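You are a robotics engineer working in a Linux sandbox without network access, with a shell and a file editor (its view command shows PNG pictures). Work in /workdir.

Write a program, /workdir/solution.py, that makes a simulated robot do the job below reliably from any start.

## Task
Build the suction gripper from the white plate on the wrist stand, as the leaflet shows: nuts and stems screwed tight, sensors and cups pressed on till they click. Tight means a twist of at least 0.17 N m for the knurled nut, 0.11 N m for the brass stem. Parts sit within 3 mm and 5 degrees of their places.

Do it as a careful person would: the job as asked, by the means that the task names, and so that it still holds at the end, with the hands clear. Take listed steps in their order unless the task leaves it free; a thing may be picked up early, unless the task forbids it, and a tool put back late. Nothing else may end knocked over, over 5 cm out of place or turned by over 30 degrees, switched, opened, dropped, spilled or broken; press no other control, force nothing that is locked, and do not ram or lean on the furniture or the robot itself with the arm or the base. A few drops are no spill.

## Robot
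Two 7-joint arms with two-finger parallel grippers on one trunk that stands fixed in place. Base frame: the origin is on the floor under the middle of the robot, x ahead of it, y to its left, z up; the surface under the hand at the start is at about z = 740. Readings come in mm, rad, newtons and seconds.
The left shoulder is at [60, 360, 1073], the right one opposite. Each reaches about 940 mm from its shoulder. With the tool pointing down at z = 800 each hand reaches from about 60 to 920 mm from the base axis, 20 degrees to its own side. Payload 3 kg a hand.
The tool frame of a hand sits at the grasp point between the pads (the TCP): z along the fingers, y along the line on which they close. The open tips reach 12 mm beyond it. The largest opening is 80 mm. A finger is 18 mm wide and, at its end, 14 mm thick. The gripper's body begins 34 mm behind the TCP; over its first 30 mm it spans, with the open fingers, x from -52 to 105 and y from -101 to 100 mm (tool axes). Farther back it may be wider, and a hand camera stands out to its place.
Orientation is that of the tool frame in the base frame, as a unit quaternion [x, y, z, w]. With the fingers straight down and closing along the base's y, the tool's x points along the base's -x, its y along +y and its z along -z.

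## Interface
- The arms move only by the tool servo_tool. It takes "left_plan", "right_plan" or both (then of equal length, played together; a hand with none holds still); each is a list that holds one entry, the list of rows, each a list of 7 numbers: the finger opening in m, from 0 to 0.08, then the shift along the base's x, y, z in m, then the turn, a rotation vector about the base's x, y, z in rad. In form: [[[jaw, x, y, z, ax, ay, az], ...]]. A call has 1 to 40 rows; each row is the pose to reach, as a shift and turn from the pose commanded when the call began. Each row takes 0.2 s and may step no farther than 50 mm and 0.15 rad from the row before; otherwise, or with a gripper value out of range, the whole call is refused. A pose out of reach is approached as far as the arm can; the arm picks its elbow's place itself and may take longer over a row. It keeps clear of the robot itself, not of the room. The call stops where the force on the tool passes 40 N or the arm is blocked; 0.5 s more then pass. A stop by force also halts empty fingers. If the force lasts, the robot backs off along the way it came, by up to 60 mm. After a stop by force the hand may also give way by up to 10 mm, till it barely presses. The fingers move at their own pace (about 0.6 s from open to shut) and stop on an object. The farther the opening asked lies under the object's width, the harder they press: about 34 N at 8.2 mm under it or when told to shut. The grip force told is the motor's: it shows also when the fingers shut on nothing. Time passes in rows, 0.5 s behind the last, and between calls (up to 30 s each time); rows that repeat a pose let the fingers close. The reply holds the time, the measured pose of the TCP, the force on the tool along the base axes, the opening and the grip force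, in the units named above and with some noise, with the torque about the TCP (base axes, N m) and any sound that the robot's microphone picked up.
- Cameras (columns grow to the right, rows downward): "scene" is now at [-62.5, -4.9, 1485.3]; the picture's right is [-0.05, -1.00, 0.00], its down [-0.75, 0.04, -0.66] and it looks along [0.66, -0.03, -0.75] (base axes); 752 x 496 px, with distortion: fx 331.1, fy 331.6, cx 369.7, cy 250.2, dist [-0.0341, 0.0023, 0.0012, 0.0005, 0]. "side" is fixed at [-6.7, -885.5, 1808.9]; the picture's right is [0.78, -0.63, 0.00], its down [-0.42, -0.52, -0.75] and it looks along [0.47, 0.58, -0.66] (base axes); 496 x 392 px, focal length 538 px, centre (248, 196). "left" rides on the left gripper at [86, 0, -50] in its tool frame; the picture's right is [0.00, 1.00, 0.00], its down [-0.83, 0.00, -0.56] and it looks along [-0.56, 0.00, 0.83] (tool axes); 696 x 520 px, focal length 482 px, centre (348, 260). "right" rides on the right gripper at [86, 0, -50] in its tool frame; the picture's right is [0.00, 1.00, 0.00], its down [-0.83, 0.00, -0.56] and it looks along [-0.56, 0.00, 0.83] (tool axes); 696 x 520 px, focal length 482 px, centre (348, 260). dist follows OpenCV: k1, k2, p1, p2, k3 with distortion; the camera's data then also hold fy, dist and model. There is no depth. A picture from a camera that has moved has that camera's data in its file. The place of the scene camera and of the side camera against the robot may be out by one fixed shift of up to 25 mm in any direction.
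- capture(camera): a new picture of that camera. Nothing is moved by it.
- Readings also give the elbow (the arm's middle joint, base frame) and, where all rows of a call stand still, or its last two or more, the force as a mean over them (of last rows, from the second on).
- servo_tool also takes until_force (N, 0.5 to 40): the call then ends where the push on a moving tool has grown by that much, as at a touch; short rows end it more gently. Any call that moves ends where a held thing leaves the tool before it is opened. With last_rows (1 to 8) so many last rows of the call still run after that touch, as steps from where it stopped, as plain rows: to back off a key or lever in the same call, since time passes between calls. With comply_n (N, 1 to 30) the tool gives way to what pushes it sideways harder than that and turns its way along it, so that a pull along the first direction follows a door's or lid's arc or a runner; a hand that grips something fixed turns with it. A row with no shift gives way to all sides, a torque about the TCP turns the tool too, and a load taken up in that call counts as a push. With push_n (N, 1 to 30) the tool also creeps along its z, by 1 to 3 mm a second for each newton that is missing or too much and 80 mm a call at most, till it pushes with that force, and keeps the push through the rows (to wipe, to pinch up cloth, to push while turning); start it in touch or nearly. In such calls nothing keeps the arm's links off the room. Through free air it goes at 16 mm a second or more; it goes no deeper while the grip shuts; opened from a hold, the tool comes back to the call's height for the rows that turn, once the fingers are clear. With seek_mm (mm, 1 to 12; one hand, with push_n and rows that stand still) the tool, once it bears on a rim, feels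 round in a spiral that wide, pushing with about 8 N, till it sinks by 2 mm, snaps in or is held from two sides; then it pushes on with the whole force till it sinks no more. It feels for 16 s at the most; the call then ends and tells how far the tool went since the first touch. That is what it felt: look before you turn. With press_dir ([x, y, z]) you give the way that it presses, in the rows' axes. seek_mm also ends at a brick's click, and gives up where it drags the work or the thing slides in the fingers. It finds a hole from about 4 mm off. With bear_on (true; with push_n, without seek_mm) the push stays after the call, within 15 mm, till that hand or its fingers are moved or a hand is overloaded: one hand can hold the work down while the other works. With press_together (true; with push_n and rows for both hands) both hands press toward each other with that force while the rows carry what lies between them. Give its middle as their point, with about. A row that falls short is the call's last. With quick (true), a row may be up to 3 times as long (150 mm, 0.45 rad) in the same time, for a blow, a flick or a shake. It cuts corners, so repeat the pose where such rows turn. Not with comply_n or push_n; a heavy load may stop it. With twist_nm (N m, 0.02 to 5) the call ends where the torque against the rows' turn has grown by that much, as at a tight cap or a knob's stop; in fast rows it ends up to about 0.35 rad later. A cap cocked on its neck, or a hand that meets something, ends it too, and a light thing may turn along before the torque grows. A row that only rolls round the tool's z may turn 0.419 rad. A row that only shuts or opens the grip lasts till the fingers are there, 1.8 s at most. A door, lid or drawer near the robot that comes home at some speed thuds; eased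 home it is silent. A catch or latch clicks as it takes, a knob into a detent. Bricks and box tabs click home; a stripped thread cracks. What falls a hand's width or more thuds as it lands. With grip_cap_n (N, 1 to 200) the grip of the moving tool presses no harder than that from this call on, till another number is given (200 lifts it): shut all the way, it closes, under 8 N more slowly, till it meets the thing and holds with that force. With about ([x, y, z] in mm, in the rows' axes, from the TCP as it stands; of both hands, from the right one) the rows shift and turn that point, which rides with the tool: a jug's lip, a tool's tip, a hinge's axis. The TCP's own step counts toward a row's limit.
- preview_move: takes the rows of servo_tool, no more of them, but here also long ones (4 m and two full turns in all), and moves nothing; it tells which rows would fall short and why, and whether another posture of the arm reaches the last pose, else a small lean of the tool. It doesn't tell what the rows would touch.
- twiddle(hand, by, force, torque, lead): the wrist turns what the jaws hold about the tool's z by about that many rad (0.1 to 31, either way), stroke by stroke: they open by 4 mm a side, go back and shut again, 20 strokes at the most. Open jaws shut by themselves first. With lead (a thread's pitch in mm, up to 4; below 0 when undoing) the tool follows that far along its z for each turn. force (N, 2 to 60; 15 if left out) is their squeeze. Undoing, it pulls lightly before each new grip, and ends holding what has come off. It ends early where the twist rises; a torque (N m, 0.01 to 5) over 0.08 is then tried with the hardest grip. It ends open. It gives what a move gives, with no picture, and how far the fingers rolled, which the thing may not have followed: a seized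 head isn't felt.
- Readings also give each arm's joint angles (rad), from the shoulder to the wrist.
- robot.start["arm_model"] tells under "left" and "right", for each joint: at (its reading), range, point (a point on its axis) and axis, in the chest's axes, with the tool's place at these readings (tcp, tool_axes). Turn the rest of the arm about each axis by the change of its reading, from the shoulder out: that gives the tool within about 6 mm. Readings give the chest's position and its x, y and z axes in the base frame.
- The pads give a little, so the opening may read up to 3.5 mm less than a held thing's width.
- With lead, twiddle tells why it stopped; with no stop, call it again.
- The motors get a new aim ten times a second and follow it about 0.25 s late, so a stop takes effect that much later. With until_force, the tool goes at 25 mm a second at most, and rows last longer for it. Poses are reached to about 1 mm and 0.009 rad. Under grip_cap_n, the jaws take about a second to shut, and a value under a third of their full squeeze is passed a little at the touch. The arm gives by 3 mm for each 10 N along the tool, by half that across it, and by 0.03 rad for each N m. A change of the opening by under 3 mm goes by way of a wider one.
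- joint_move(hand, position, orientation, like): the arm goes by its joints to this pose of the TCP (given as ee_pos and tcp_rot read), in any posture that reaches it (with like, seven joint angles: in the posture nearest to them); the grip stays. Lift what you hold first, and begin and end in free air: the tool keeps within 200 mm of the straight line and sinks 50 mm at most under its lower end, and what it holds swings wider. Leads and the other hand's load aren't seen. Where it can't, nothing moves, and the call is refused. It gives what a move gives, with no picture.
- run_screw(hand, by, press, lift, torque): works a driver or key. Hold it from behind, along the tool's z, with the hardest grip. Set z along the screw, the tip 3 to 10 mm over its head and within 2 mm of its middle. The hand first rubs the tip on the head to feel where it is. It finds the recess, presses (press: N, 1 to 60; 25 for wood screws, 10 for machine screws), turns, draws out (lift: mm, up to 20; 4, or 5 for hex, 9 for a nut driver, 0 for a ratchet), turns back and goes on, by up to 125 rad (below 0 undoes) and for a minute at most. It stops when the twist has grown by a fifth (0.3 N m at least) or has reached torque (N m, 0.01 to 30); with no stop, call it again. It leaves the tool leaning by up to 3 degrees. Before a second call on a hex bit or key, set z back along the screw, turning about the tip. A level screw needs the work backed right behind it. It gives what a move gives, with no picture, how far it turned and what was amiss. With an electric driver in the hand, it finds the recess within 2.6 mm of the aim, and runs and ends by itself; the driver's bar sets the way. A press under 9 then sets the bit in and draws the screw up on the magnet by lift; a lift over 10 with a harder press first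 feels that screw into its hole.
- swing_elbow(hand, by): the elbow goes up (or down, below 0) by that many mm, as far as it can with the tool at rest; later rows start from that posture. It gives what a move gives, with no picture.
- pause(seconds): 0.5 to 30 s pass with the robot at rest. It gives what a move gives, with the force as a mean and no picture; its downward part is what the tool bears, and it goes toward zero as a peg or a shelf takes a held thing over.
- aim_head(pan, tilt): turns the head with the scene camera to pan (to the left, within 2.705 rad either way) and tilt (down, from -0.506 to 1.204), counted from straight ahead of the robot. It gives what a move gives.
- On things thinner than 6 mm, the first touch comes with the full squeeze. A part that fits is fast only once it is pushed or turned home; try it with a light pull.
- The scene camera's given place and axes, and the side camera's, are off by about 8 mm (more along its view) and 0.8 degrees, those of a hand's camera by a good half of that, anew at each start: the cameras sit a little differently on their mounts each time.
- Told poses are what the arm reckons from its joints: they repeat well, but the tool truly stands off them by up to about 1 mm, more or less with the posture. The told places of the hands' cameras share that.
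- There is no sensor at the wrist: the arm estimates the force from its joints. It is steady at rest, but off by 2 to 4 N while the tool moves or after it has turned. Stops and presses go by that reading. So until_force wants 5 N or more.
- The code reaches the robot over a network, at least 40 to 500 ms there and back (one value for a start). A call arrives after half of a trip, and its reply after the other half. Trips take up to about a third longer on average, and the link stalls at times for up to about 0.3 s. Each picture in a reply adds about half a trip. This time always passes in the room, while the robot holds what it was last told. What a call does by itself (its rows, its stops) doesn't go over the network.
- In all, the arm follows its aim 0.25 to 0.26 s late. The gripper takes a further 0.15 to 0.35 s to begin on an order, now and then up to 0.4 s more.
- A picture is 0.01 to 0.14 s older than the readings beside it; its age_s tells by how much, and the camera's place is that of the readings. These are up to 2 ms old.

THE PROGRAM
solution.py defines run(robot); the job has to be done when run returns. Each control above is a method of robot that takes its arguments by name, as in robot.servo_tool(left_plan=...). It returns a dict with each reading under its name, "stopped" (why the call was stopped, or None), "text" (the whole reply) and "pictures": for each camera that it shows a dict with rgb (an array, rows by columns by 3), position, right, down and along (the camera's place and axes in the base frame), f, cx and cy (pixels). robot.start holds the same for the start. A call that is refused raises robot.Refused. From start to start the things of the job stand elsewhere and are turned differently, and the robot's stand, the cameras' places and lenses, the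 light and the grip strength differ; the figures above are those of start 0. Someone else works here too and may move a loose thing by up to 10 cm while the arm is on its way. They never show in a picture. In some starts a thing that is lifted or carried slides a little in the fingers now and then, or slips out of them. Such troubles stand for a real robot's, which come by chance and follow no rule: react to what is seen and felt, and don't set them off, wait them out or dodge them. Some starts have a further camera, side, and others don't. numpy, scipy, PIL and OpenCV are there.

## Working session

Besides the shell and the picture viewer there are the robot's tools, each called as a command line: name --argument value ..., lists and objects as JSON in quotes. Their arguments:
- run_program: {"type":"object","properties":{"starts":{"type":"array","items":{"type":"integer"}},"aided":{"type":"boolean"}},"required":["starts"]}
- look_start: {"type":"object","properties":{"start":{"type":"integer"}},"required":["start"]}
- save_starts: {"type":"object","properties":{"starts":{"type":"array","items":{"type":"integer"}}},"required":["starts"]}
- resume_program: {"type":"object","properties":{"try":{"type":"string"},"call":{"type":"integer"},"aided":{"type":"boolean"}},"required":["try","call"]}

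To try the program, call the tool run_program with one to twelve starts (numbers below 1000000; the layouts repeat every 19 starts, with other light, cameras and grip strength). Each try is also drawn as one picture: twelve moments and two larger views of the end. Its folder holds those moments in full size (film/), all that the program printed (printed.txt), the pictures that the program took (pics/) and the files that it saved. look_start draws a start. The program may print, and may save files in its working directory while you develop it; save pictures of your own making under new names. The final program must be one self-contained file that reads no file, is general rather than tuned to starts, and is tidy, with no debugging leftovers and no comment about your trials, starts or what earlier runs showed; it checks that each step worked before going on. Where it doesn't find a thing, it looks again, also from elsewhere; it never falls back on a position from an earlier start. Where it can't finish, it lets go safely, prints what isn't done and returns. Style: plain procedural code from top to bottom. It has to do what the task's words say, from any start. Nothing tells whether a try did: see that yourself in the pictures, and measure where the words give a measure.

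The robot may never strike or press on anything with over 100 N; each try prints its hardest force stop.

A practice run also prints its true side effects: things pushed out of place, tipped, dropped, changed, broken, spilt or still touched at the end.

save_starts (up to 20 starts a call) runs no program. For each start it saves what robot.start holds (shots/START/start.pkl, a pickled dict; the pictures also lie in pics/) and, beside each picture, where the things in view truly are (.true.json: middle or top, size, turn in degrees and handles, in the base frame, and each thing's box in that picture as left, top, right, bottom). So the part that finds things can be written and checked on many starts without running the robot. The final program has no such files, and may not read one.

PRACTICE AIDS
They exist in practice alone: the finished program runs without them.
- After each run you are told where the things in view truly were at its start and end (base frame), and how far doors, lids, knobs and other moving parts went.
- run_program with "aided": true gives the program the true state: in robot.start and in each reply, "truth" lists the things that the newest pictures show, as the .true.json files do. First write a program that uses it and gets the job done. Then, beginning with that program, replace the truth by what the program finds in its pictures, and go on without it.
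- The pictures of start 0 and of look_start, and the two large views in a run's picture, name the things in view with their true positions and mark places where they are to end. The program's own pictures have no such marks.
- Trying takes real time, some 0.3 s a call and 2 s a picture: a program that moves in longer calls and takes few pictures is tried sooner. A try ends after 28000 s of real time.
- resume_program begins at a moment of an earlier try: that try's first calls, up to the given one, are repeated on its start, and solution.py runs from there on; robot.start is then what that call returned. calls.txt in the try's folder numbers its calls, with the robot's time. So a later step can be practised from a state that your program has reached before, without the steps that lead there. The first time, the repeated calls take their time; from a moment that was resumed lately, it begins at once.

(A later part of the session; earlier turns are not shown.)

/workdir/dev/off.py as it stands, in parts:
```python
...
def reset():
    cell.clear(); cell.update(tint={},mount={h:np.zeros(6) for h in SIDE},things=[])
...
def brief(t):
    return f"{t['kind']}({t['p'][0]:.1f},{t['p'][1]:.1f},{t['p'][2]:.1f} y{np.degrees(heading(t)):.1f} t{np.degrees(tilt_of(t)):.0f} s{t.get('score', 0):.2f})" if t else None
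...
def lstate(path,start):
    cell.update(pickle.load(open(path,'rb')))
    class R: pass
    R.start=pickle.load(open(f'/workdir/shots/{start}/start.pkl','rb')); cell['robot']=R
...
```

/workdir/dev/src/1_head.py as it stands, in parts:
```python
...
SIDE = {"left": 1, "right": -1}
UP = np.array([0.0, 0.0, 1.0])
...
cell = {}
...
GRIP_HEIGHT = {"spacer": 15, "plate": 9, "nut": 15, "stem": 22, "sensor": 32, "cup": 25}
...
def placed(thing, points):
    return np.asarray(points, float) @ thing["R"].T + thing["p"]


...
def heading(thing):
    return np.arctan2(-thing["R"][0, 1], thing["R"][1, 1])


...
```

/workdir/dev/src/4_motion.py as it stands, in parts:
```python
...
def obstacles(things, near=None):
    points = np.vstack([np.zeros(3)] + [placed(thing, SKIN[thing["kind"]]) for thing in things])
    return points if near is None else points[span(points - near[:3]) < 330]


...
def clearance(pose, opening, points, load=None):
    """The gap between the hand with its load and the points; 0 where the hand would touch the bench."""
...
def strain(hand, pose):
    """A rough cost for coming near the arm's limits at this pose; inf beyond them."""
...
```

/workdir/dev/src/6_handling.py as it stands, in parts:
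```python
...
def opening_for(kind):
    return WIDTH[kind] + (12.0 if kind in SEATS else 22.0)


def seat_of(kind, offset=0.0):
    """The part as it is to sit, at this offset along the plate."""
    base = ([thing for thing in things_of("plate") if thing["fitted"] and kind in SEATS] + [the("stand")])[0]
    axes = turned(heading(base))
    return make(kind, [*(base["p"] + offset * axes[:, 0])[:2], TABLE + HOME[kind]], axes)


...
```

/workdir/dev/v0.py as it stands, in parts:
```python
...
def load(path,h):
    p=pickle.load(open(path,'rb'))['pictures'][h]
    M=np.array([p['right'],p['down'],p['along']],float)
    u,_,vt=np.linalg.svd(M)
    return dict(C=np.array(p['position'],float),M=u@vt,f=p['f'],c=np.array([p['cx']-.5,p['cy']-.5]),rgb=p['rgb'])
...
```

```bash
cd /workdir/dev; cat src/4_*.py src/5_*.py
```

```text
# ---------------------------------------------------------------------------------------------------------------------
# Room and reach
# ---------------------------------------------------------------------------------------------------------------------

def skin(pieces, step):
    """Points all over the pieces' faces, about a step apart."""
    points = []
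    for corners in (piece[face] for piece in pieces for face in ConvexHull(piece).simplices):
        count = int(span(corners - np.roll(corners, 1, axis=0)).max() / step) + 1
        points += [np.array([i, j, count - i - j]) @ corners / count
                   for i in range(count + 1) for j in range(count + 1 - i)]
    points = np.array(points)
    points = points[np.argsort(-span(points))]
    return points[np.unique(np.round(points / step), axis=0, return_index=True)[1]]


SKIN = {kind: skin(pieces, {"leaflet": 14, "holder": 8, "plate": 7}.get(kind, 5)) for kind, pieces in SHAPES.items()}
# Boxes in the tool frame round the gripper's body, the block on its back, the camera with its arm, and the wrist.
# They reach far back, so a pose that is clear can also be left along the fingers.
HAND_BOXES = [[(low, -half_width, -290), (high, half_width, front)] for low, high, half_width, front in (
    (-25, 25, 101, -34), (-52, 0, 21, -35), (68, 96, 21, -40), (0, 109, 21, -54), (-33, 33, 101, -65),
    (-54, 54, 101, -95))]


def obstacles(things, near=None):
    points = np.vstack([np.zeros(3)] + [placed(thing, SKIN[thing["kind"]]) for thing in things])
    return points if near is None else points[span(points - near[:3]) < 330]


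def tool_at(pose):
    return make("tool", pose[:3], turned(pose[3], np.pi - pose[4]))


def backed(pose, distance, aside=0.0):
    """The pose drawn back along the fingers and shifted away from the camera's side."""
    return np.append(placed(tool_at(pose), [-aside, 0, -distance]), pose[3:])


def raised(pose, height):
    return pose + [0, 0, height, 0, 0]


def clearance(pose, opening, points, load=None):
    """The gap between the hand with its load and the points; 0 where the hand would touch the bench."""
    pad, tip, root = opening / 2 + np.array([0, 14, 27])
    boxes = [[(-9, -tip, -8), (9, -pad, 12)], [(-9, pad, -8), (9, tip, 12)], [(-12, -root, -34), (12, root, -8)],
             *HAND_BOXES]
    frame = tool_at(pose)
    if pose[2] + (np.array(boxes) * frame["R"][2]).min(axis=1).sum(axis=1).min() < TABLE + 1.5:
        return 0.0
    if load:
        corners = placed(load, SKIN[load["kind"]])
        boxes.append([corners.min(axis=0), corners.max(axis=0)])
    local = (points - frame["p"]) @ frame["R"]
    return min(span(local - np.clip(local, low, high)).min(initial=99) for low, high in boxes)


def shoulder(hand):
    return np.add(cell["robot"].start["chest position"], cell["arms"][hand]["point"][0])


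def bearing(hand, place):
    way = place[:3] - shoulder(hand)
    return np.arctan2(way[1], way[0])


def winding(hand, pose):
    """About how far the last joint stands from the middle of its range."""
    return pose[3] - bearing(hand, pose) - SIDE[hand] * np.mean(cell["arms"][hand]["range"][6])


def strain(hand, pose):
    """A rough cost for coming near the arm's limits at this pose; inf beyond them."""
    fingers = tool_at(pose)["R"][:, 2]
    flange = pose[:3] - 207 * fingers - shoulder(hand)
    stretch = np.hypot(flange @ fingers, span(np.cross(flange, fingers)) - 88)
    outward = fingers @ turned(bearing(hand, pose))[:, 0]
    if not 230 < stretch < 705 or abs(winding(hand, pose)) > 2.72 or outward > 0.15 + stretch / 900:
        return np.inf
    return max(stretch - 640, 0) / 6 + 8 * max(abs(winding(hand, pose)) - 1.9, 0) + 10 * max(outward - 0.2, 0)


# ---------------------------------------------------------------------------------------------------------------------
# Moving the arms
# ---------------------------------------------------------------------------------------------------------------------

def reading(hand, name):
    return np.array(cell["reply"][f"{hand}_{name}"], float)


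def tool_of(hand):
    return make("tool", reading(hand, "ee_pos"), Rotation.from_quat(reading(hand, "tcp_rot")).as_matrix())


def pose_of(hand):
    aim = cell["aim"][hand]
    rough = bearing(hand, aim["p"]) + SIDE[hand] * reading(hand, "joint angles")[6]
    return np.append(aim["p"], [rough + wrapped(heading(aim) - rough), np.arctan2(-aim["R"][2, 0], -aim["R"][2, 2])])


def rows_to(hand, poses):
    aim = cell["aim"][hand]
    return [np.append(pose[:3] - aim["p"], Rotation.from_matrix(tool_at(pose)["R"] @ aim["R"].T).as_rotvec())
            for pose in poses]


def as_plan(hand, rows):
    return {f"{hand}_plan": [[[cell["jaw"][hand] / 1000] + (np.array(row) / [1000, 1000, 1000, 1, 1, 1]).tolist()
                              for row in rows]]}


def send(hand, rows, **options):
    """Plays rows of shifts and turns, and keeps track of the commanded pose from which the next ones count."""
    cell["reply"] = cell["robot"].servo_tool(**as_plan(hand, rows), **options)
    cell["heard"] += " ".join(line for line in cell["reply"]["text"].splitlines() if line.startswith("heard"))
    aim, now = cell["aim"][hand], tool_of(hand)
    shift = aim["p"] + rows[-1][:3] - now["p"]
    turn = (Rotation.from_rotvec(rows[-1][3:]) * Rotation.from_matrix(aim["R"] @ now["R"].T)).as_rotvec()
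    trust = 0.7 if span(shift) < 1.8 and span(turn) < 0.02 and not cell["reply"]["stopped"] else 0.0
    cell["aim"][hand] = make("tool", now["p"] + trust * shift, Rotation.from_rotvec(trust * turn).as_matrix() @ now["R"])
    trace("send", hand, len(rows), options, now["p"], "off", shift, round(span(turn), 3), "F", reading(hand, "wrist_force"), "Tz", reading(hand, "ft_torque")[2], "open", reading(hand, "opening"), reading(hand, "grasp_force"), "q", np.round(reading(hand, "joint angles")[[0, 1, 2, 4, 6]], 1), extra())  # DEV
    if cell["load"] and hand == cell["hand"] and reading(hand, "opening") < 4:
        kind, cell["load"] = cell["load"]["kind"], None
        raise Setback(f"the {kind} has slipped out of the fingers")
    if not {"until_force", "push_n", "twist_nm"} & set(options):
        if cell["reply"]["stopped"]:
            raise Setback(f"the {hand} arm was stopped: {cell['reply']['stopped']}")
        if (span(shift) > 6 or span(turn) > 0.06) and now["p"][2] + shift[2] < HIGH_UP:
            raise Setback(f"the {hand} arm fell short")


def between(corners, shift, turn):
    """Poses along the lines between the corners, no more than a shift and a turn apart; each corner comes twice."""
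    poses = []
    for start, end in zip(corners, corners[1:]):
        count = np.ceil(max(span((end - start)[:3]) / shift, span((end - start)[3:]) / turn) - 0.01)
        if count > 0:
            poses += list(np.linspace(start, end, int(count) + 1)[1:]) + [end]
    return poses or [corners[-1]]


def move(hand, *corners, pace=45, **options):
    poses = between([pose_of(hand), *corners], pace, 0.135)
    while poses:
        turns = np.cumsum(span(np.diff(np.array([pose_of(hand)] + poses)[:, 3:], axis=0)))
        count = min(np.searchsorted(turns, 3.0), 40)
        send(hand, rows_to(hand, poses[:count]), **options)
        poses = [] if cell["reply"]["stopped"] else poses[count:]


def set_jaw(hand, opening, rows=1, **options):
    cell["jaw"][hand] = float(opening)
    send(hand, np.zeros((rows, 6)), **options)


def roll(hand, angle, step=0.41, **options):
    """Turns the upright hand clockwise as seen from above, sinking as a thread would."""
    angles = np.linspace(0, angle, int(abs(angle) / step) + 2)[1:]
    send(hand, np.outer(angles, [0, 0, -LEAD / (2 * np.pi), 0, 0, -1]), **options)


def route(start, goal, opening, things, load=None):
    """The corners of the lowest way up, across and down that keeps well clear of the things."""
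    points = obstacles(things)
    for z in np.arange(max(start[2], goal[2]), 1200, 20):
        ends = [raised(start, z - start[2]), raised(goal, z - goal[2])]
        if all(clearance(pose, opening, points, load) > 16 for pose in between(ends, 20, 0.12)):
            return ends + [goal]
    raise Setback("there is no clear way")


def can_reach(hand, *corners):
    rows = rows_to(hand, between([pose_of(hand), *corners], 400, 0.9))
    try:
        text = cell["robot"].preview_move(**as_plan(hand, rows))["text"]  # DEV
        trace("preview", hand, corners[-1], len(rows), text[:300])  # DEV
        return "every row is in reach" in text  # DEV
        return "every row is in reach" in cell["robot"].preview_move(**as_plan(hand, rows))["text"]
    except cell["robot"].Refused:
        trace("preview refused", sys.exc_info()[1])  # DEV
        return False


def park(hand):
    goal = np.array([380.0, 560 * SIDE[hand], TABLE + 300, 0, 0])
    if span(pose_of(hand) - goal) > 10:
        move(hand, *route(pose_of(hand), goal, cell["jaw"][hand], cell["things"]))


def unwind(hand):
    """Brings back the arm's plain posture once its shoulder joints have wound far against each other."""
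    if abs(reading(hand, "joint angles")[2]) > 1.0:
        park(hand)
        like = np.array(cell["arms"][hand]["at"]) * [0, 1, 0, 1, 0, 1, 0]
        like[[0, 6]] = -SIDE[hand] * bearing(hand, pose_of(hand))
        cell["reply"] = cell["robot"].joint_move(hand=hand, position=reading(hand, "ee_pos").tolist(),
                                                 orientation=reading(hand, "tcp_rot").tolist(), like=like.tolist())
        cell["aim"][hand] = tool_of(hand)
        trace("UNWOUND", hand, like, reading(hand, "joint angles"), extra())  # DEV


def work_with(hand):
    """Gets the other arm out of the way."""
    park("left" if hand == "right" else "right")
    cell["hand"] = hand


def travel(hand, goal):
    work_with(hand)
    move(hand, *route(pose_of(hand), goal, max(cell["jaw"][hand], reading(hand, "opening")), cell["things"],
                      cell["load"]))


def look(hand):
    """A view from the hand's camera, whose told place is brought in line with the told pose of the tool."""
    picture = cell["robot"].capture(camera=hand)["pictures"][hand]
    offsets = cell["offsets"][hand]
    offsets.append(picture["position"] - placed(tool_of(hand), CAMERA_IN_TOOL))
    return make_view(hand, dict(picture, position=picture["position"] - np.median(offsets[-5:], axis=0)))


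def look_from(hand, pose):
    travel(hand, pose)
    return look(hand)


def look_closely(hand, pose, above=0.0):
    """Two views, a steep and a slanting one, of the place where the fingers would be at this pose."""
    points, views = obstacles(cell["things"]), []
    work_with(hand)
    unwind(hand)
    for distance, aside in ((110, 40), (50, 0)):
        spots = [backed(pose, distance + above + more, shift) for more in range(0, 200, 15) for shift in (aside, 0)]
        spots = (spot for spot in spots
                 if strain(hand, spot) < np.inf and clearance(spot, cell["jaw"][hand], points) > 17
                 and (strain(hand, spot) == 0 or can_reach(hand, *route(pose_of(hand), spot, 80, cell["things"]))))
        views.append(look_from(hand, next(spots, backed(pose, distance + above))))
    return views


# ---------------------------------------------------------------------------------------------------------------------
# Keeping track of the bench
# ---------------------------------------------------------------------------------------------------------------------

# Places (x, y, yaw) high over the bench from which the left hand surveys it, in two rounds; the right hand mirrors them.
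SURVEYS = ([(445, 420, 0), (595, 420, 0), (750, 420, 0), (740, 150, 0), (595, 150, 0), (445, 150, 0)],
           [(450, 560, -0.9), (700, 580, -1.5), (760, 330, -1.8), (680, 60, -1.8), (560, 250, -1.0), (400, 30, -0.3)])


def missing():
    return [kind for kind in SHAPES if len(things_of(kind)) < len(SEATS.get(kind, [0]))]


def calibrate(hand, plate):
    """Finds the camera's true seat by looking at the plate's holes with the hand turned three ways."""
    place = plate["p"] + [0, 55 * SIDE[hand], 0]
    views = [look_from(hand, np.append(place + height * UP, [bearing(hand, place) + SIDE[hand] * turn, 0]))
             for turn, height in ((0, 180), (1.5, 150), (0, 115), (-1.65, 150))]
    mount, error = solve_mount(views, plate)
    trace("MOUNT", hand, mount[:3], np.degrees(mount[3:]), error)  # DEV
    if error > 0.9:
        raise Setback(f"the {hand} camera's pictures of the plate do not agree")
    cell["mount"][hand] = mount


def find_things(views, kinds):
    for kind in kinds:
        if not things_of(kind):
            levels = [TABLE + height_of("rest")] + [TABLE] * len(things_of("rest")) if kind == "plate" else [TABLE]
            found = [thing for thing in (find_large(views, kind, level) for level in levels) if thing]
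            cell["things"] += sorted(found, key=lambda thing: -thing["score"])[:1]


def survey():
    """Forgets where the loose things were and finds them anew, from other places too if one is missing."""
    views = []
    for places in SURVEYS:
        for hand in sorted(SIDE, key=lambda name: name != cell["hand"]):
            cell["jaw"][hand] = 80.0
            unwind(hand)
            views += [look_from(hand, np.array([x, y * SIDE[hand], TABLE + 360, yaw * SIDE[hand], -0.21]))
                      for x, y, yaw in places]
        if not things_of("rest"):
            cell["bench"], cell["things"] = find_bench(views), []
            find_things(views, ("plate", "holder", "stand", "leaflet"))
            if not things_of("plate"):
                continue
            for hand in sorted(SIDE, key=lambda name: name != cell["hand"]):
                if not cell["mount"][hand].any():
                    calibrate(hand, the("plate"))
            views = [mounted(view, cell["mount"][view["hand"]]) for view in views]
        cell["things"] = [thing for thing in cell["things"] if thing["fitted"]]
        find_things(views, ("plate", "holder", "stand", "leaflet", "spacer"))
        if not things_of("rest"):
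            cell["things"].append(make("rest", [*the("plate")["p"][:2], TABLE], the("plate")["R"]))
        elif not loose("plate"):
            the("rest").update(find_large(views, "rest") or {})
        for thing in things_of("stand", "rest"):
            thing["fitted"] = True
        find_small(views)
        for kind, seats in SEATS.items():
            for spare in sorted(things_of(kind), key=lambda thing: -thing["fitted"] or -thing["score"])[len(seats):]:
                trace("EXTRA", brief(spare))  # DEV
                cell["things"] = others(spare)
        trace("SURVEY", *[brief(thing) for thing in cell["things"]])  # DEV
        if not missing():
            return


def gone(views, thing):
    """Whether the views show bare bench where the thing should be."""
    pieces, shares = coloured(thing["kind"])[0][0], []
    for view in views:
        if ((placed(thing, np.vstack(pieces)) - view["eye"]) @ view["axes"][2]).min() > 30:
            inside = 1 - grown(1 - silhouette(view, thing, pieces), 3 * pixels_per_mm(view, thing["p"]))
            green = view["green"][:int(view["floor"])][inside[:int(view["floor"])] > 0]
            if len(green) > 50 * pixels_per_mm(view, thing["p"]) ** 2:
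                shares.append(green.mean())
    return min(shares, default=0) > 0.6


def inspect(hand, thing, grasp):
    """Looks closely at a thing that is about to be picked up and corrects what is known of it."""
    kind = thing["kind"]
    cell["jaw"][hand] = opening_for(kind)
    views = look_closely(hand, grasp)
    cell["things"] = others(thing)
    if kind in SEATS:
        spot = placed(thing, np.vstack(coloured(kind)[0][0]).mean(axis=0))
        found = settled(views, thing, (5, 3, 1.5))
        if found["score"] < 0.55 or tilt_of(found) > 0.5:
            again = explain(views, views[0], project(views[0], spot), [kind])
            found = again if again and again["score"] > found["score"] else found
        found = settled(views, found, (1.5, 1), give=0.3)
        if found["score"] < 0.7 and span(obstacles(cell["things"]) - middle(found)).min() < 25:
            leaning = settled(views, found, (4, 3, 2, 1.5, 1), give=4, lean=0.3)
            trace("  leaning", brief(leaning), "flat", brief(found))  # DEV
            found = leaning if leaning["score"] > found["score"] + 0.12 else found
    else:
        found = fit(views, thing, features_of(thing), [8, 8, 1, 0.003, 0.003, 0.1], (8, 4, 1.5, 1))[0]
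    latest, share = fit(views[-1:], found, features_of(found), [5, 5, 0, 0, 0, 0], (4, 2, 1))
    trace("INSPECT", hand, brief(thing), "->", brief(found), "last view", round(share, 2), latest["p"] - found["p"])  # DEV
    if share < 0.22 or span(latest["p"] - found["p"]) > 2.5 or kind in SEATS and found["score"] < 0.35:
        raise Setback(f"the {kind} is no longer where it was")
    for other in loose(*SHAPES):
        if span(other["p"] - thing["p"]) < 200 and gone(views, other):
            trace("GONE", brief(other))  # DEV
            raise Setback(f"the {other['kind']} next to the {kind} is no longer where it was")
    cell["things"].append(found)
    cell["inspected"] = (hand, found, grasp)
```

```bash
cd /workdir/dev; cat src/6_*.py; cat devhooks.py off.py build.py tr.sh; cat t15.py
```

```text
# ---------------------------------------------------------------------------------------------------------------------
# Picking up and putting down
# ---------------------------------------------------------------------------------------------------------------------

ROOM_NEEDED = (4.5, 8)


def opening_for(kind):
    return WIDTH[kind] + (12.0 if kind in SEATS else 22.0)


def seat_of(kind, offset=0.0):
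    """The part as it is to sit, at this offset along the plate."""
    base = ([thing for thing in things_of("plate") if thing["fitted"] and kind in SEATS] + [the("stand")])[0]
    axes = turned(heading(base))
    return make(kind, [*(base["p"] + offset * axes[:, 0])[:2], TABLE + HOME[kind]], axes)


def built_before(kind):
    """What may be on the stand by the time that a part of this kind is fetched."""
    last = max(index for index, step in enumerate(STEPS) if step[0] == kind)
    return [seat_of(*step) for step in STEPS[:last]]


def grasps_of(thing, onward, fine=False):
    """Poses that hold the thing, with their costs. Onward ones take it straight to its seat, or upright if it lies."""
    kind = thing["kind"]
    floor = placed(thing, SKIN[kind])[:, 2].min() - (height_of("rest") if kind == "plate" else 0)
    if abs(thing["R"][2, 2]) > 0.9:
        turns, spot = np.arange(-36, 37, 1 if kind in SEATS else 12) * np.pi / 12, placed(thing, UP * GRIP_HEIGHT[kind])
        spot[2] = max(spot[2], middle(thing)[2])
    else:
        turns, spot = np.arange(-3, 4, 2 if onward else 1) * np.pi, placed(thing, UP * LYING_GRIP[kind])
    if onward or kind == "plate":
        pitches = [0] if tilt_of(thing) < 0.5 else [0.44]
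    else:
        pitches = np.arange(-8, 5, 1 if fine else 2) * 0.11
    shifts = [(0, 0, 0)]
    if kind in HOLES:
        shifts = [(0, y, 0) for y in (0, -4, 4, -8, 8)]
    elif fine:
        shifts = [(x, y, z) for x in (0, -4, 4) for y in (0, -3, 3) for z in (0, -3)]
    for turn, pitch in ((turn, pitch) for turn in turns for pitch in pitches):
        tool = tool_at([*spot, heading(thing) + turn, pitch])
        lack = max(max(floor, TABLE) + 2.2 + 12 * np.cos(pitch) + 9 * abs(np.sin(pitch)) - spot[2], 0)
        off_flats = abs(wrapped(turn, np.pi / 3)) > 0.1 and kind == "stem"
        for shift in shifts:
            yield (np.append(placed(tool, shift - UP * lack / np.cos(pitch)), [heading(thing) + turn, pitch]),
                   14 * abs(pitch) + 9 * off_flats + 2 * span(shift))


def ways_to_hold(things, hands, onward, more=(), least=2.5, fine=False):
    """(hand, thing, grasp) for the grasps that have room and are in reach, the best first."""
    ways = []
    for thing in things:
        points = obstacles(others(thing) + list(more), thing["p"])
        for grasp, cost in grasps_of(thing, onward, fine):
            able = [hand for hand in hands if strain(hand, grasp) < np.inf]
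            gap = clearance(grasp, opening_for(thing["kind"]), points) if able else 0
            for hand in able if gap > least else []:
                effort = strain(hand, grasp) + abs(grasp[3] - bearing(hand, grasp)) + 3 * (hand != cell["hand"])
                ways.append((cost + effort + 100 / min(gap, 16) - 8 * just_inspected(hand, thing, grasp),
                             (hand, thing, grasp)))
    return [way for _, way in sorted(ways, key=lambda pair: pair[0])]


def just_inspected(hand, thing, grasp):
    last_hand, last_thing, last_grasp = cell["inspected"]
    return hand == last_hand and thing is last_thing and span((grasp - last_grasp)[3:]) < 0.6


def held_by(tool, thing):
    """The thing in the tool frame once the fingers have pushed it into their middle."""
    load = seen_from(tool, thing)
    return dict(load, p=load["p"] * [1, 0, 1])


def pose_for(load, place, yaw, pitch):
    """The pose that sets the load down with its middle over the place and its lowest point on it."""
    hanging = carried_by(tool_at([0, 0, 0, yaw, pitch]), load)
    corner = placed(hanging, np.vstack(SHAPES[load["kind"]]))[:, 2].min()
    return np.append(place - [*middle(hanging)[:2], corner], [yaw, pitch])


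def tipping_pitch(load):
    """The pitch that stands the load up; a nut on edge or a cup on its lip is only leaned over till it topples."""
    pitch = np.arctan2(-load["R"][0, 2], -load["R"][2, 2])
    return -0.7 if load["kind"] == "nut" or abs(pitch) > 1.3 else pitch


def free_places(things, room):
    """Places on the bench with this much room, each with a merit for more room and for keeping off the edge."""
    taken = 1 - cell["bench"]
    for thing in things:
        taken |= footprint(thing, SHAPES[thing["kind"]])
        if thing["kind"] in HOLES and thing["p"][2] < TABLE + 30:
            taken |= footprint(thing, [slab(10, 110, 0)])
    places = np.array([[x, y, TABLE] for x in range(400, 760, 18) for y in range(-540, 541, 18)])
    rooms, edges = (sample(cv2.distanceTransform(free, cv2.DIST_L2, 5) * CHART_STEP, on_chart(places))
                    for free in (1 - taken, cell["bench"]))
    return list(zip(places[rooms > room], (np.minimum(rooms, 65) / 4 + np.minimum(edges, 150) / 12)[rooms > room]))


def ledges(things):
    """Free places on the holder and on the plate, with their merits; beside them a hand that lies over has room."""
    spots = {"holder": [(-68, 0), (68, 0)] + [(x, y) for x in (-28, 28) for y in (-40, 40)],
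             "plate": [(side * x, y) for side in (-1, 1) for x in (58, 105, 145, 180) for y in (-17, 17)]}
    places = [(placed(thing, [x, y, height_of(thing["kind"])]), 0 if thing["fitted"] else 15)
              for thing in things for x, y in spots.get(thing["kind"], [])]
    return [(place, merit) for place, merit in places
            if all(span(place - thing["p"]) > 40 for thing in things if thing["kind"] in SEATS)]


def ways_to_put(hand, load, start, pitch, takers, things):
    """Poses that put the load down where one of the takers can pick it up onward, the best first."""
    kind, tipping = load["kind"], abs(pitch - start[4]) > 0.5
    future, yaws = things + built_before(kind), start[3] + np.arange(-9, 10) * np.pi / 6
    if kind == "plate":
        places = [(placed(the("rest"), [0, y, height_of("rest")]), -0.75 * abs(y)) for y in range(-27, 28, 3)]
        yaws = [start[3] + wrapped(heading(the("rest")) - start[3], np.pi)]
    else:
        places = free_places(future, span(SKIN[kind][:, :2]).max() + 27) + (ledges(things) if pitch < -0.9 else [])
    options = []
    for place, merit in places:
        ease = [strain(taker, np.append(place + 20 * UP, [bearing(taker, place), 0])) for taker in takers]
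        for yaw in yaws if min(ease) < np.inf else []:
            pose = np.append(place + 25 * UP, [yaw, pitch])
            effort = strain(hand, pose) + abs(yaw - start[3]) + 2 * tipping * abs(winding(hand, pose))
            if effort < np.inf:
                options.append((effort + np.minimum(ease, 30).sum() + span(place - start[:3]) / 60 - merit, place, yaw))
    now, later = obstacles(things), obstacles(things if tipping else future)
    needed = ROOM_NEEDED[0] if kind == "plate" or tipping else ROOM_NEEDED[1] + 2
    for _, place, yaw in sorted(options, key=lambda option: option[0]):
        pose = pose_for(load, place, yaw, pitch)
        pose[2] = max(pose[2], TABLE + 2 + 12 * np.cos(pitch) + 9 * abs(np.sin(pitch)))
        if clearance(pose, opening_for(kind), now) > needed - 1 \
                and any(min(strain(taker, grasp) for taker in takers) < np.inf
                        and clearance(grasp, opening_for(kind), later) > needed + 0.3
                        for grasp, _ in grasps_of(carried_by(tool_at(pose), load), True)):
            yield pose


def path_over(start, goal, things, load=None):
    """The corners from a pose in free air to just over the goal and down to it."""
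    return route(start, raised(goal, 40) if load else backed(goal, 60), 60, things, load) + [goal]


def pick_up(hand, thing, grasp):
    kind = thing["kind"]
    cell["inspected"] = (None, None, None)
    if span((pose_of(hand) - grasp)[3:]) > 0.05:
        travel(hand, backed(grasp, 55))
    move(hand, backed(grasp, 36))
    move(hand, grasp, until_force=12)
    if span(tool_of(hand)["p"] - grasp[:3]) > 2.5:
        raise Setback(f"the fingers did not get round the {kind}")
    load = held_by(tool_of(hand), thing)
    set_jaw(hand, 0, grip_cap_n=200)
    trace("GRASP", hand, brief(thing), grasp, "load", load["p"], "opening", reading(hand, "opening"))  # DEV
    if not WIDTH[kind] - 7 < reading(hand, "opening") < WIDTH[kind] + 3:
        raise Setback(f"the fingers did not close on the {kind}")
    cell["things"], cell["load"] = others(thing), load
    move(hand, *([raised(grasp, 3)] if grasp[4] else []), backed(grasp, 55), pace=25)


def check_load(hand):
    """Measures how the load sits in the fingers; returns whether it is still about as it was picked up."""
    load, tool = cell["load"], tool_of(hand)
    kind = load["kind"]
    view = look(hand)
    view["floor"] = len(view["light"]) - 2
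    features = [([piece], "rgb") for piece in HOLES.get(kind, [])] + [(SHAPES[kind], "rgb")]
    slack = [0.05 if kind in HOLES else 0.3, 1, 3, 0.002, 0.004, 0.1 if kind == "stem" else 0.01]
    held, share = fit([view], carried_by(tool, load), features, slack, (5, 3, 1.5, 0.8), turned(heading(tool)))
    cell["load"] = seen_from(tool, held)
    trace("LOAD", kind, load["p"], "->", cell["load"]["p"], "share", round(share, 2))  # DEV
    return span((cell["load"]["p"] - load["p"]) * [1, 1, 0.4]) < 2.5 and share > 0.35


def let_go(hand, opening, distance=55):
    """Opens the fingers and draws them back; what is left of a push makes that way shorter."""
    cell["load"] = None
    set_jaw(hand, opening)
    move(hand, backed(pose_of(hand), distance), pace=30, until_force=30)


def put_down(hand, pose):
    travel(hand, raised(pose, 30))
    check_load(hand)
    move(hand, raised(pose, 12))
    move(hand, raised(pose, -1), pace=3, until_force=7)
    thing = carried_by(tool_of(hand), cell["load"])
    if tilt_of(thing) < 0.5:
        levels = supports(thing["p"]) + [TABLE + height_of("rest")] * (thing["kind"] == "plate")
        thing = make(thing["kind"], [*thing["p"][:2], min(levels, key=lambda z: abs(z - thing["p"][2]))], turned(heading(thing)))
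    trace("PUT", hand, brief(thing), pose)  # DEV
    cell["things"].append(thing)
    let_go(hand, opening_for(thing["kind"]))


def plan_shift(things, takers):
    """A way to move one of the things to where a taker can go on with it: (hand, thing, grasp, pose to put it)."""
    things = [thing for thing in things if thing.get("shifts", 0) < 5]
    lying = [thing for thing in things if tilt_of(thing) > 0.5]
    for tipping, fine in ((True, False), (False, False), (False, True)):
        ways = ways_to_hold(lying if tipping else things, SIDE, tipping, least=2 if fine else 4, fine=fine)
        for hand, thing, grasp in ways[:30 if fine else 10]:
            work_with(hand)
            there = path_over(pose_of(hand), grasp, cell["things"])
            if not can_reach(hand, *there):
                continue
            load, clear = held_by(tool_at(grasp), thing), backed(grasp, 55)
            puts = ways_to_put(hand, load, grasp, tipping_pitch(load) if tipping else grasp[4], takers, others(thing))
            useful = (pose for pose in puts if tipping or thing["kind"] == "plate" or span(pose - grasp) > 40)
            for pose in unlike(useful, 12):
                if can_reach(hand, *there[:-1], *path_over(clear, pose, others(thing), load)):
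                    return hand, thing, grasp, pose
    return None


def unlike(poses, count):
    """The first few poses that differ clearly from those before them."""
    tried = []
    for pose in poses:
        if all(span((pose - other) / [120, 120, 120, 0.4, 0.4]) > 1 for other in tried):
            yield pose
            tried.append(pose)
            if len(tried) == count:
                return


def shift(things, takers):
    """One move toward getting one of the things free, upright and to a taker; returns whether there was one."""
    near = [other for other in loose(*SEATS) if other.get("shifts", 0) < 2
            and 0 < min(span(other["p"] - thing["p"]) for thing in things) < 130]
    plan = plan_shift(things, takers) or plan_shift(near, SIDE)
    trace("PLAN", plan and (plan[0], brief(plan[1]), plan[2], plan[3]))  # DEV
    if plan and just_inspected(*plan[:3]):
        pick_up(*plan[:3])
        put_down(plan[0], plan[3])
        cell["things"][-1]["shifts"] = plan[1].get("shifts", 0) + 1
    elif plan:
        inspect(*plan[:3])
    return plan is not None


def make_room():
    """Stands up what lies, and moves the parts that could no longer be picked up once the plate is on."""
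    for _ in range(60):
        awkward = [thing for thing in loose("plate", *SEATS) if not upright(thing)
                   or thing["kind"] in SEATS and thing["p"][2] > TABLE + 5
                   or not ways_to_hold([thing], SIDE, True, built_before(thing["kind"]), ROOM_NEEDED[thing["kind"] in SEATS])]
        trace("AWKWARD", *[brief(thing) for thing in awkward])  # DEV
        if not awkward or not shift(awkward, SIDE):
            return


def fetch(hand, kind):
    """Ends with a part of this kind upright in this hand."""
    for _ in range(14):
        if not loose(kind):
            raise Setback(f"no loose {kind} is to be seen")
        ways = ways_to_hold(filter(upright, loose(kind)), [hand], True)
        if ways:
            work_with(hand)
        way = next((way for way in ways[:12] if can_reach(hand, *path_over(pose_of(hand), way[2], cell["things"]))), None)
        if way and just_inspected(*way):
            return pick_up(*way)
        if way:
            inspect(*way)
        elif not shift(loose(kind), [hand]):
            break
    raise Setback(f"no {kind} can be picked up")




# DEV hooks
import sys, pickle, time, traceback, base64, zlib
np.set_printoptions(precision=2, suppress=True, linewidth=300)
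DEV = {"n": 0, "calls": 0, "setbacks": 0, "max_setbacks": MAX_SETBACKS}
def trace(*a):
    line = " ".join(str(v) for v in (f"[{DEV['calls']} {cell.get('reply', {}).get('time', 0):.0f}s p{DEV['n']}]",) + a)
    with open("trace.txt", "a") as f: f.write(line + "\n")
def brief(t):
    return f"{t['kind']}({t['p'][0]:.1f},{t['p'][1]:.1f},{t['p'][2]:.1f} y{np.degrees(heading(t)):.1f} t{np.degrees(tilt_of(t)):.0f} s{t.get('score', 0):.2f})"
def extra():
    return [l.replace("the force on the tool changed by as much as was asked", "touch").split("; the commanded")[0][:200] for l in cell["reply"]["text"].split("\n") if not l.startswith(("left_", "right_", "left joints", "right joints", "chest", "head", "time", "stops so far"))] or ""
class Spy:
    def __init__(self, robot): self.r = robot; self.start = robot.start; self.Refused = robot.Refused
    def __getattr__(self, name):
        def call(**kw):
            DEV["calls"] += 1
            reply = getattr(self.r, name)(**kw)
            if name == "capture":
                DEV["n"] += 1
                DEV["truth"] = reply.get("truth")
            return reply
        return call
_make_view = make_view
def make_view(hand, picture):
    if "robot" in cell:
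        ok, jpg = cv2.imencode(".png", picture["rgb"][..., ::-1])
        pickle.dump({"hand": hand, "picture": dict(picture, rgb=None), "png": jpg, "truth": DEV.get("truth"), "tool": tool_of(hand),
                     "cell": {k: cell[k] for k in ("things", "mount", "tint", "load", "part")}}, open(f"v{DEV['n']:03d}.pkl", "wb"))
    return _make_view(hand, picture)
def dev_start(steps):
    cell["robot"] = Spy(cell["robot"])
    if STATE:
        state = pickle.loads(zlib.decompress(base64.b64decode(STATE)))
        steps = state.pop("steps"); DEV.update(state.pop("dev")); cell.update(state)
    return steps
def dev_step(steps):
    trace("STEP", steps[0], "cpu", round(time.process_time()))
    state = {k: v for k, v in cell.items() if k not in ("robot", "reply")}
    pickle.dump(dict(state, steps=steps, dev={"calls": DEV["calls"], "n": DEV["n"]}), open(f"state{DEV['calls']}.pkl", "wb"))
def dev_setback(setback):
    trace("SETBACK", setback, "@", ">".join(f.name for f in traceback.extract_tb(setback.__traceback__)))
    DEV["setbacks"] += 1
    if DEV["setbacks"] > DEV["max_setbacks"]: raise RuntimeError("dev stop")
_run = run
def run(robot):
    if STATE: robot.start["arm_model"] = None
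    try: _run(robot)
    except RuntimeError as e:
        if str(e) != "dev stop": raise
    print("time", cell["reply"]["time"], "calls", DEV["calls"], "pictures", DEV["n"], "setbacks", DEV["setbacks"])
import glob,pickle,json,time,sys,os
src=''.join(open(f).read() for f in sorted(glob.glob('/workdir/dev/src/[0-9]*.py')))
open('/tmp/sol.py','w').write(src); exec(compile(src,'/tmp/sol.py','exec'))
np.set_printoptions(precision=2,suppress=True,linewidth=200)
NAMES={'spacer block':'spacer','white tool plate':'plate','knurled nut':'nut','brass stem':'stem','part sensor':'sensor','suction cup':'cup','stem holder':'holder','plate rest':'rest','leaflet':'leaflet'}
def reset():
    cell.clear(); cell.update(tint={},mount={h:np.zeros(6) for h in SIDE},things=[])
def loadv(path,h):
    r=pickle.load(open(path,'rb')); v=make_view(h,r['pictures'][h]); v['raw']=r['pictures'][h]['rgb']; v['truth']=r.get('truth',[]); return v
def draw(v,items,c,rad,size=300):
    k=3; im=cv2.resize((255*(v['raw']/255.)**.7).astype(np.uint8),None,fx=k,fy=k,interpolation=cv2.INTER_CUBIC)
    r=int(rad*pixels_per_mm(v,c)*k); m=(project(v,c)+.5)*k-.5
    out=cv2.resize(cv2.getRectSubPix(im,(2*r,2*r),tuple(m)),(size,size),interpolation=cv2.INTER_AREA if 2*r>size else cv2.INTER_CUBIC)
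    for t,pieces in items:
        loc,_=outline(v,t,pieces)
        for p in project(v,placed(t,loc)):
            q=((p+.5)*k-.5-m)*size/(2*r)+size/2-.5; cv2.circle(out,tuple(np.round(q).astype(int)),1,(255,0,255),-1)
    return out[...,::-1]
def sheet(ims,n,path='/tmp/a.png'):
    ims=list(ims)
    while len(ims)%n: ims.append(ims[0]*0)
    cv2.imwrite(path,np.vstack([np.hstack(ims[i:i+n]) for i in range(0,len(ims),n)]))
def lv(run,n):
    """load view n of a dev run; sets cell to the state at that picture"""
    r=pickle.load(open(f'/workdir/runs/{run}/v{n:03d}.pkl','rb')); p=dict(r['picture'],rgb=cv2.imdecode(r['png'],1)[...,::-1])
    cell.update(r['cell']); v=make_view(r['hand'],p); v['raw']=p['rgb']; v['truth']=r['truth'] or []; v['tool']=r['tool']; return v
def brief(t):
    return f"{t['kind']}({t['p'][0]:.1f},{t['p'][1]:.1f},{t['p'][2]:.1f} y{np.degrees(heading(t)):.1f} t{np.degrees(tilt_of(t)):.0f} s{t.get('score', 0):.2f})" if t else None
def trace(*a): print(*a)
def lstate(path,start):
    cell.update(pickle.load(open(path,'rb')))
    class R: pass
    R.start=pickle.load(open(f'/workdir/shots/{start}/start.pkl','rb')); cell['robot']=R
def laststate(d): return max(glob.glob(d+'/state*.pkl'),key=lambda f:int(f.split('state')[1][:-4]))
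"""python build.py final | dev [max_setbacks] [state.pkl] [extra.py]"""
import glob,sys,base64,zlib
src=''.join(open(f).read() for f in sorted(glob.glob('/workdir/dev/src/[0-9]*.py')))
if sys.argv[1]=='final':
    src=''.join(l for l in src.splitlines(True) if not l.rstrip().endswith('# DEV'))
else:
    state=base64.b64encode(zlib.compress(open(sys.argv[3],'rb').read())).decode() if len(sys.argv)>3 and sys.argv[3]!='-' else ''
    src+=f'\nMAX_SETBACKS={sys.argv[2] if len(sys.argv)>2 else 99}\nSTATE={state!r}\n'+open('/workdir/dev/devhooks.py').read()
    if len(sys.argv)>4: src+=open(sys.argv[4]).read()
compile(src,'s','exec'); open('/workdir/solution.py','w').write(src); print(len(src.splitlines()),'lines')
# tr.sh run from to : compact trace between call numbers
awk -v a=$2 -v b=$3 '/^\[/{n=substr($1,2)+0; if(n>=a&&n<=b)print}' /workdir/runs/$1/trace.txt | grep -v -e 'every row is in reach' -e AWKWARD ${4:+-e "$4"} | sed -e 's/  */ /g; s/array//g; s/the force on the tool changed by as much as was asked/touch/; s/; the commanded.*//; s/ {} / /; s/\[ /[/g; s/ \]/]/g; s/send right/R/; s/send left/L/' | cut -c1-${W:-210}
exec(open('off.py').read())
reset(); lstate('/workdir/runs/012_start4/state218.pkl',4)
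print(*[brief(t) for t in cell['things']],sep='\n')
p=the('plate')
for g,c in grasps_of(p,True):
    if abs(g[3])<2:
        print(g,c,[strain(h,g) for h in SIDE],sorted((round(clearance(g,78,obstacles([t],p['p'])),1),t['kind']) for t in others(p))[:3])
```

```bash
cd /workdir/dev; cat > t20.py <<'E'
exec(open('off.py').read())
reset(); lstate('/workdir/runs/015_start27/state476.pkl',8)
print(*[brief(t) for t in cell['things']],sep='\n')
seat=seat_of('stem',-165); kind='stem'
print(brief(seat))
for hand in SIDE:
  for q in range(-6,7):
    pose = np.append(placed(seat, UP * GRIP_HEIGHT[kind]), [heading(seat) + q * np.pi / 2, 0])
    gs=[]
    for t in cell['things']:
        pts=obstacles([t],seat['p']); gs.append((round(clearance(pose,opening_for(kind),pts[pts[:,2]>pose[2]-13]),1),t['kind']))
    print(hand,q,pose,strain(hand,pose),sorted(gs)[:2])
E
python t20.py; grep -n "WRENCH\|STEP\|SETBACK" ../runs/015_start26/trace.txt | cut -c1-200
```

```text
stand(661.1,-150.4,740.0 y90.1 t0 s0.92)
rest(496.1,-131.7,740.0 y75.1 t0 s0.75)
spacer(660.1,-150.3,789.9 y89.9 t0 s0.85)
plate(659.3,-150.7,809.8 y89.2 t0 s0.74)
nut(659.7,-175.4,814.6 y94.5 t1 s0.89)
holder(737.3,173.7,740.0 y67.1 t0 s0.88)
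leaflet(953.3,-139.0,740.0 y85.4 t0 s0.79)
stem(598.7,127.3,740.0 y-5.9 t0 s0.76)
stem(471.5,180.3,740.0 y53.0 t0 s0.76)
stem(509.5,144.1,740.0 y24.9 t0 s0.78)
sensor(457.9,94.8,740.0 y-0.0 t0 s0.78)
cup(749.3,-475.1,740.0 y-0.0 t0 s0.76)
stem(552.5,181.4,740.0 y26.8 t0 s0.76)
sensor(563.7,-198.9,740.0 y-0.0 t0 s0.80)
cup(685.2,-495.2,740.0 y0.0 t0 s0.77)
cup(438.0,17.8,740.0 y-0.0 t0 s0.76)
cup(778.5,-582.7,740.0 y0.0 t0 s0.78)
nut(659.7,-124.0,815.4 y88.6 t1 s0.85)
stem(657.1,-315.7,809.0 y89.2 t0 s0.00)
left -6 [ 657.06 -315.72  831.     -7.87    0.  ] inf [(np.float64(0.6), 'plate'), (np.float64(54.1), 'nut')]
left -5 [ 657.06 -315.72  831.     -6.3     0.  ] inf [(np.float64(0.5), 'plate'), (np.float64(46.3), 'nut')]
left -4 [ 657.06 -315.72  831.     -4.73    0.  ] inf [(np.float64(0.6), 'plate'), (np.float64(86.1), 'nut')]
left -3 [ 657.06 -315.72  831.     -3.15    0.  ] inf [(np.float64(0.5), 'plate'), (np.float64(46.3), 'nut')]
left -2 [ 657.06 -315.72  831.     -1.58    0.  ] inf [(np.float64(0.6), 'plate'), (np.float64(54.1), 'nut')]
left -1 [ 657.06 -315.72  831.     -0.01    0.  ] inf [(np.float64(0.5), 'plate'), (np.float64(46.3), 'nut')]
left 0 [ 657.06 -315.72  831.      1.56    0.  ] inf [(np.float64(0.6), 'plate'), (np.float64(86.1), 'nut')]
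left 1 [ 657.06 -315.72  831.      3.13    0.  ] inf [(np.float64(0.5), 'plate'), (np.float64(46.3), 'nut')]
left 2 [ 657.06 -315.72  831.      4.7     0.  ] inf [(np.float64(0.6), 'plate'), (np.float64(54.1), 'nut')]
left 3 [ 657.06 -315.72  831.      6.27    0.  ] inf [(np.float64(0.5), 'plate'), (np.float64(46.3), 'nut')]
left 4 [ 657.06 -315.72  831.      7.84    0.  ] inf [(np.float64(0.6), 'plate'), (np.float64(86.1), 'nut')]
left 5 [ 657.06 -315.72  831.      9.41    0.  ] inf [(np.float64(0.5), 'plate'), (np.float64(46.3), 'nut')]
left 6 [ 657.06 -315.72  831.     10.98    0.  ] inf [(np.float64(0.6), 'plate'), (np.float64(54.1), 'nut')]
right -6 [ 657.06 -315.72  831.     -7.87    0.  ] inf [(np.float64(0.6), 'plate'), (np.float64(54.1), 'nut')]
right -5 [ 657.06 -315.72  831.     -6.3     0.  ] inf [(np.float64(0.5), 'plate'), (np.float64(46.3), 'nut')]
right -4 [ 657.06 -315.72  831.     -4.73    0.  ] inf [(np.float64(0.6), 'plate'), (np.float64(86.1), 'nut')]
right -3 [ 657.06 -315.72  831.     -3.15    0.  ] inf [(np.float64(0.5), 'plate'), (np.float64(46.3), 'nut')]
right -2 [ 657.06 -315.72  831.     -1.58    0.  ] 4.347157404991329 [(np.float64(0.6), 'plate'), (np.float64(54.1), 'nut')]
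right -1 [ 657.06 -315.72  831.     -0.01    0.  ] 0.0 [(np.float64(0.5), 'plate'), (np.float64(46.3), 'nut')]
right 0 [ 657.06 -315.72  831.      1.56    0.  ] 0.0 [(np.float64(0.6), 'plate'), (np.float64(86.1), 'nut')]
right 1 [ 657.06 -315.72  831.      3.13    0.  ] 2.95195443808619 [(np.float64(0.5), 'plate'), (np.float64(46.3), 'nut')]
right 2 [ 657.06 -315.72  831.      4.7     0.  ] inf [(np.float64(0.6), 'plate'), (np.float64(54.1), 'nut')]
right 3 [ 657.06 -315.72  831.      6.27    0.  ] inf [(np.float64(0.5), 'plate'), (np.float64(46.3), 'nut')]
right 4 [ 657.06 -315.72  831.      7.84    0.  ] inf [(np.float64(0.6), 'plate'), (np.float64(86.1), 'nut')]
right 5 [ 657.06 -315.72  831.      9.41    0.  ] inf [(np.float64(0.5), 'plate'), (np.float64(46.3), 'nut')]
right 6 [ 657.06 -315.72  831.     10.98    0.  ] inf [(np.float64(0.6), 'plate'), (np.float64(54.1), 'nut')]
27:[43 69s p20] STEP ('spacer', 0) cpu 17
272:[242 417s p54] STEP ('plate', 0) cpu 105
298:[267 446s p61] STEP ('nut', -26) cpu 107
364:[330 562s p66] WRENCH nut [23.  23.8] -0.14
372:[337 569s p66] WRENCH nut [23.8 24.2 23.7 22.7 22.7 23.7] 0.2
380:[344 575s p66] WRENCH nut [23.7 24.2 23.8 23.  22.6 23.5] 0.33
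386:[350 584s p68] STEP ('nut', 26) cpu 109
456:[417 700s p73] WRENCH nut [23.5 22.6 22.7 23.7] 0.2
464:[424 706s p73] WRENCH nut [23.7 24.2 23.8 23.  22.6 23.5] 0.11
468:[427 710s p73] WRENCH nut [23.5 24.2] -0.11
475:[433 715s p73] WRENCH nut [24.  24.  23.4 22.6 23.4] 0.38
482:[440 724s p75] STEP ('stem', -165) cpu 111
531:[486 796s p80] WRENCH stem [21.1 20.8 19.8 18.6 19.4] 0.47
537:[492 806s p82] STEP ('stem', -85) cpu 113
587:[539 878s p87] WRENCH stem [21.1 21.  20.  18.7 19.  20.3] 0.24
593:[545 888s p89] STEP ('stem', 85) cpu 115
646:[595 964s p94] WRENCH stem [20.8 21.1 21.  20.3 19.2 18.7 20. ] 0.21
654:[603 975s p96] STEP ('stem', 165) cpu 117
713:[660 1068s p103] WRENCH stem [20.  20.3 21.1] 0.11
721:[667 1075s p103] WRENCH stem [21.  21.1 20.8 19.8 18.6 19.4] 0.37
728:[674 1086s p105] STEP ('sensor', -125) cpu 120
757:[701 1125s p112] STEP ('sensor', 125) cpu 122
790:[732 1165s p119] STEP ('cup', -165) cpu 123
819:[759 1205s p126] STEP ('cup', -85) cpu 125
847:[785 1238s p133] STEP ('cup', 85) cpu 127
880:[816 1270s p140] STEP ('cup', 165) cpu 128
```

```bash
cd /workdir/runs/015_start26; ls | grep -v "^v[0-9]\|^state"
```

```text
calls.txt
film
film.png
pics
printed.txt
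solution.py
trace.txt
```

```bash
cd /workdir/dev; cat > t21.py <<'E'
import pickle,glob,sys
run=sys.argv[1]
last={}
for f in sorted(glob.glob(f'/workdir/runs/{run}/v*.pkl')):
    r=pickle.load(open(f,'rb'))
    for t in r['truth'] or []:
        n=t.get('name')
        if sys.argv[2] in n:
            s=str({k:v for k,v in t.items() if k not in('box','size','name','boxes')})
            if last.get(n)!=s and (t.get('middle') or t.get('top'))[2]>800: print(f[-7:-4],n,s[:200])
            last[n]=s
E
python t21.py 015_start26 stem | head -40
```

```text
Traceback (most recent call last):
  File "/workdir/dev/t21.py", line 10, in <module>
    if last.get(n)!=s and (t.get('middle') or t.get('top'))[2]>800: print(f[-7:-4],n,s[:200])
                          ~~~~~~~~~~~~~~~~~~~~~~~~~~~~~~~~~^^^
TypeError: 'NoneType' object is not subscriptable
```

```bash
cd /workdir/dev; python -c "
import pickle
r=pickle.load(open('/workdir/runs/015_start26/v105.pkl','rb'))
for t in r['truth']:
    if 'stem' in t['name']: print(t)
"
```

```text
{'name': 'brass stem', 'centre': [711.0, 65.0, 826.0], 'size': [22.0, 19.0, 34.0], 'yaw': -133.0, 'tilt': 0, 'foot_top_z': [809.0, 843.0]}
{'name': 'brass stem', 'centre': [710.0, -185.0, 826.0], 'size': [22.0, 19.0, 34.0], 'yaw': 149.0, 'tilt': 0, 'foot_top_z': [809.0, 843.0]}
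{'name': 'brass stem', 'centre': [710.0, -265.0, 826.0], 'size': [22.0, 19.0, 34.0], 'yaw': -30.0, 'tilt': 0, 'foot_top_z': [809.0, 843.0]}
{'name': 'brass stem', 'centre': [711.0, -15.0, 826.0], 'size': [22.0, 19.0, 34.0], 'yaw': -150.0, 'tilt': 0, 'foot_top_z': [809.0, 843.0]}
{'name': 'stem holder', 'centre': [690.0, 205.0, 748.0], 'size': [160.0, 104.0, 17.0], 'yaw': -90.0, 'tilt': 0, 'foot_top_z': [740.0, 757.0]}
```

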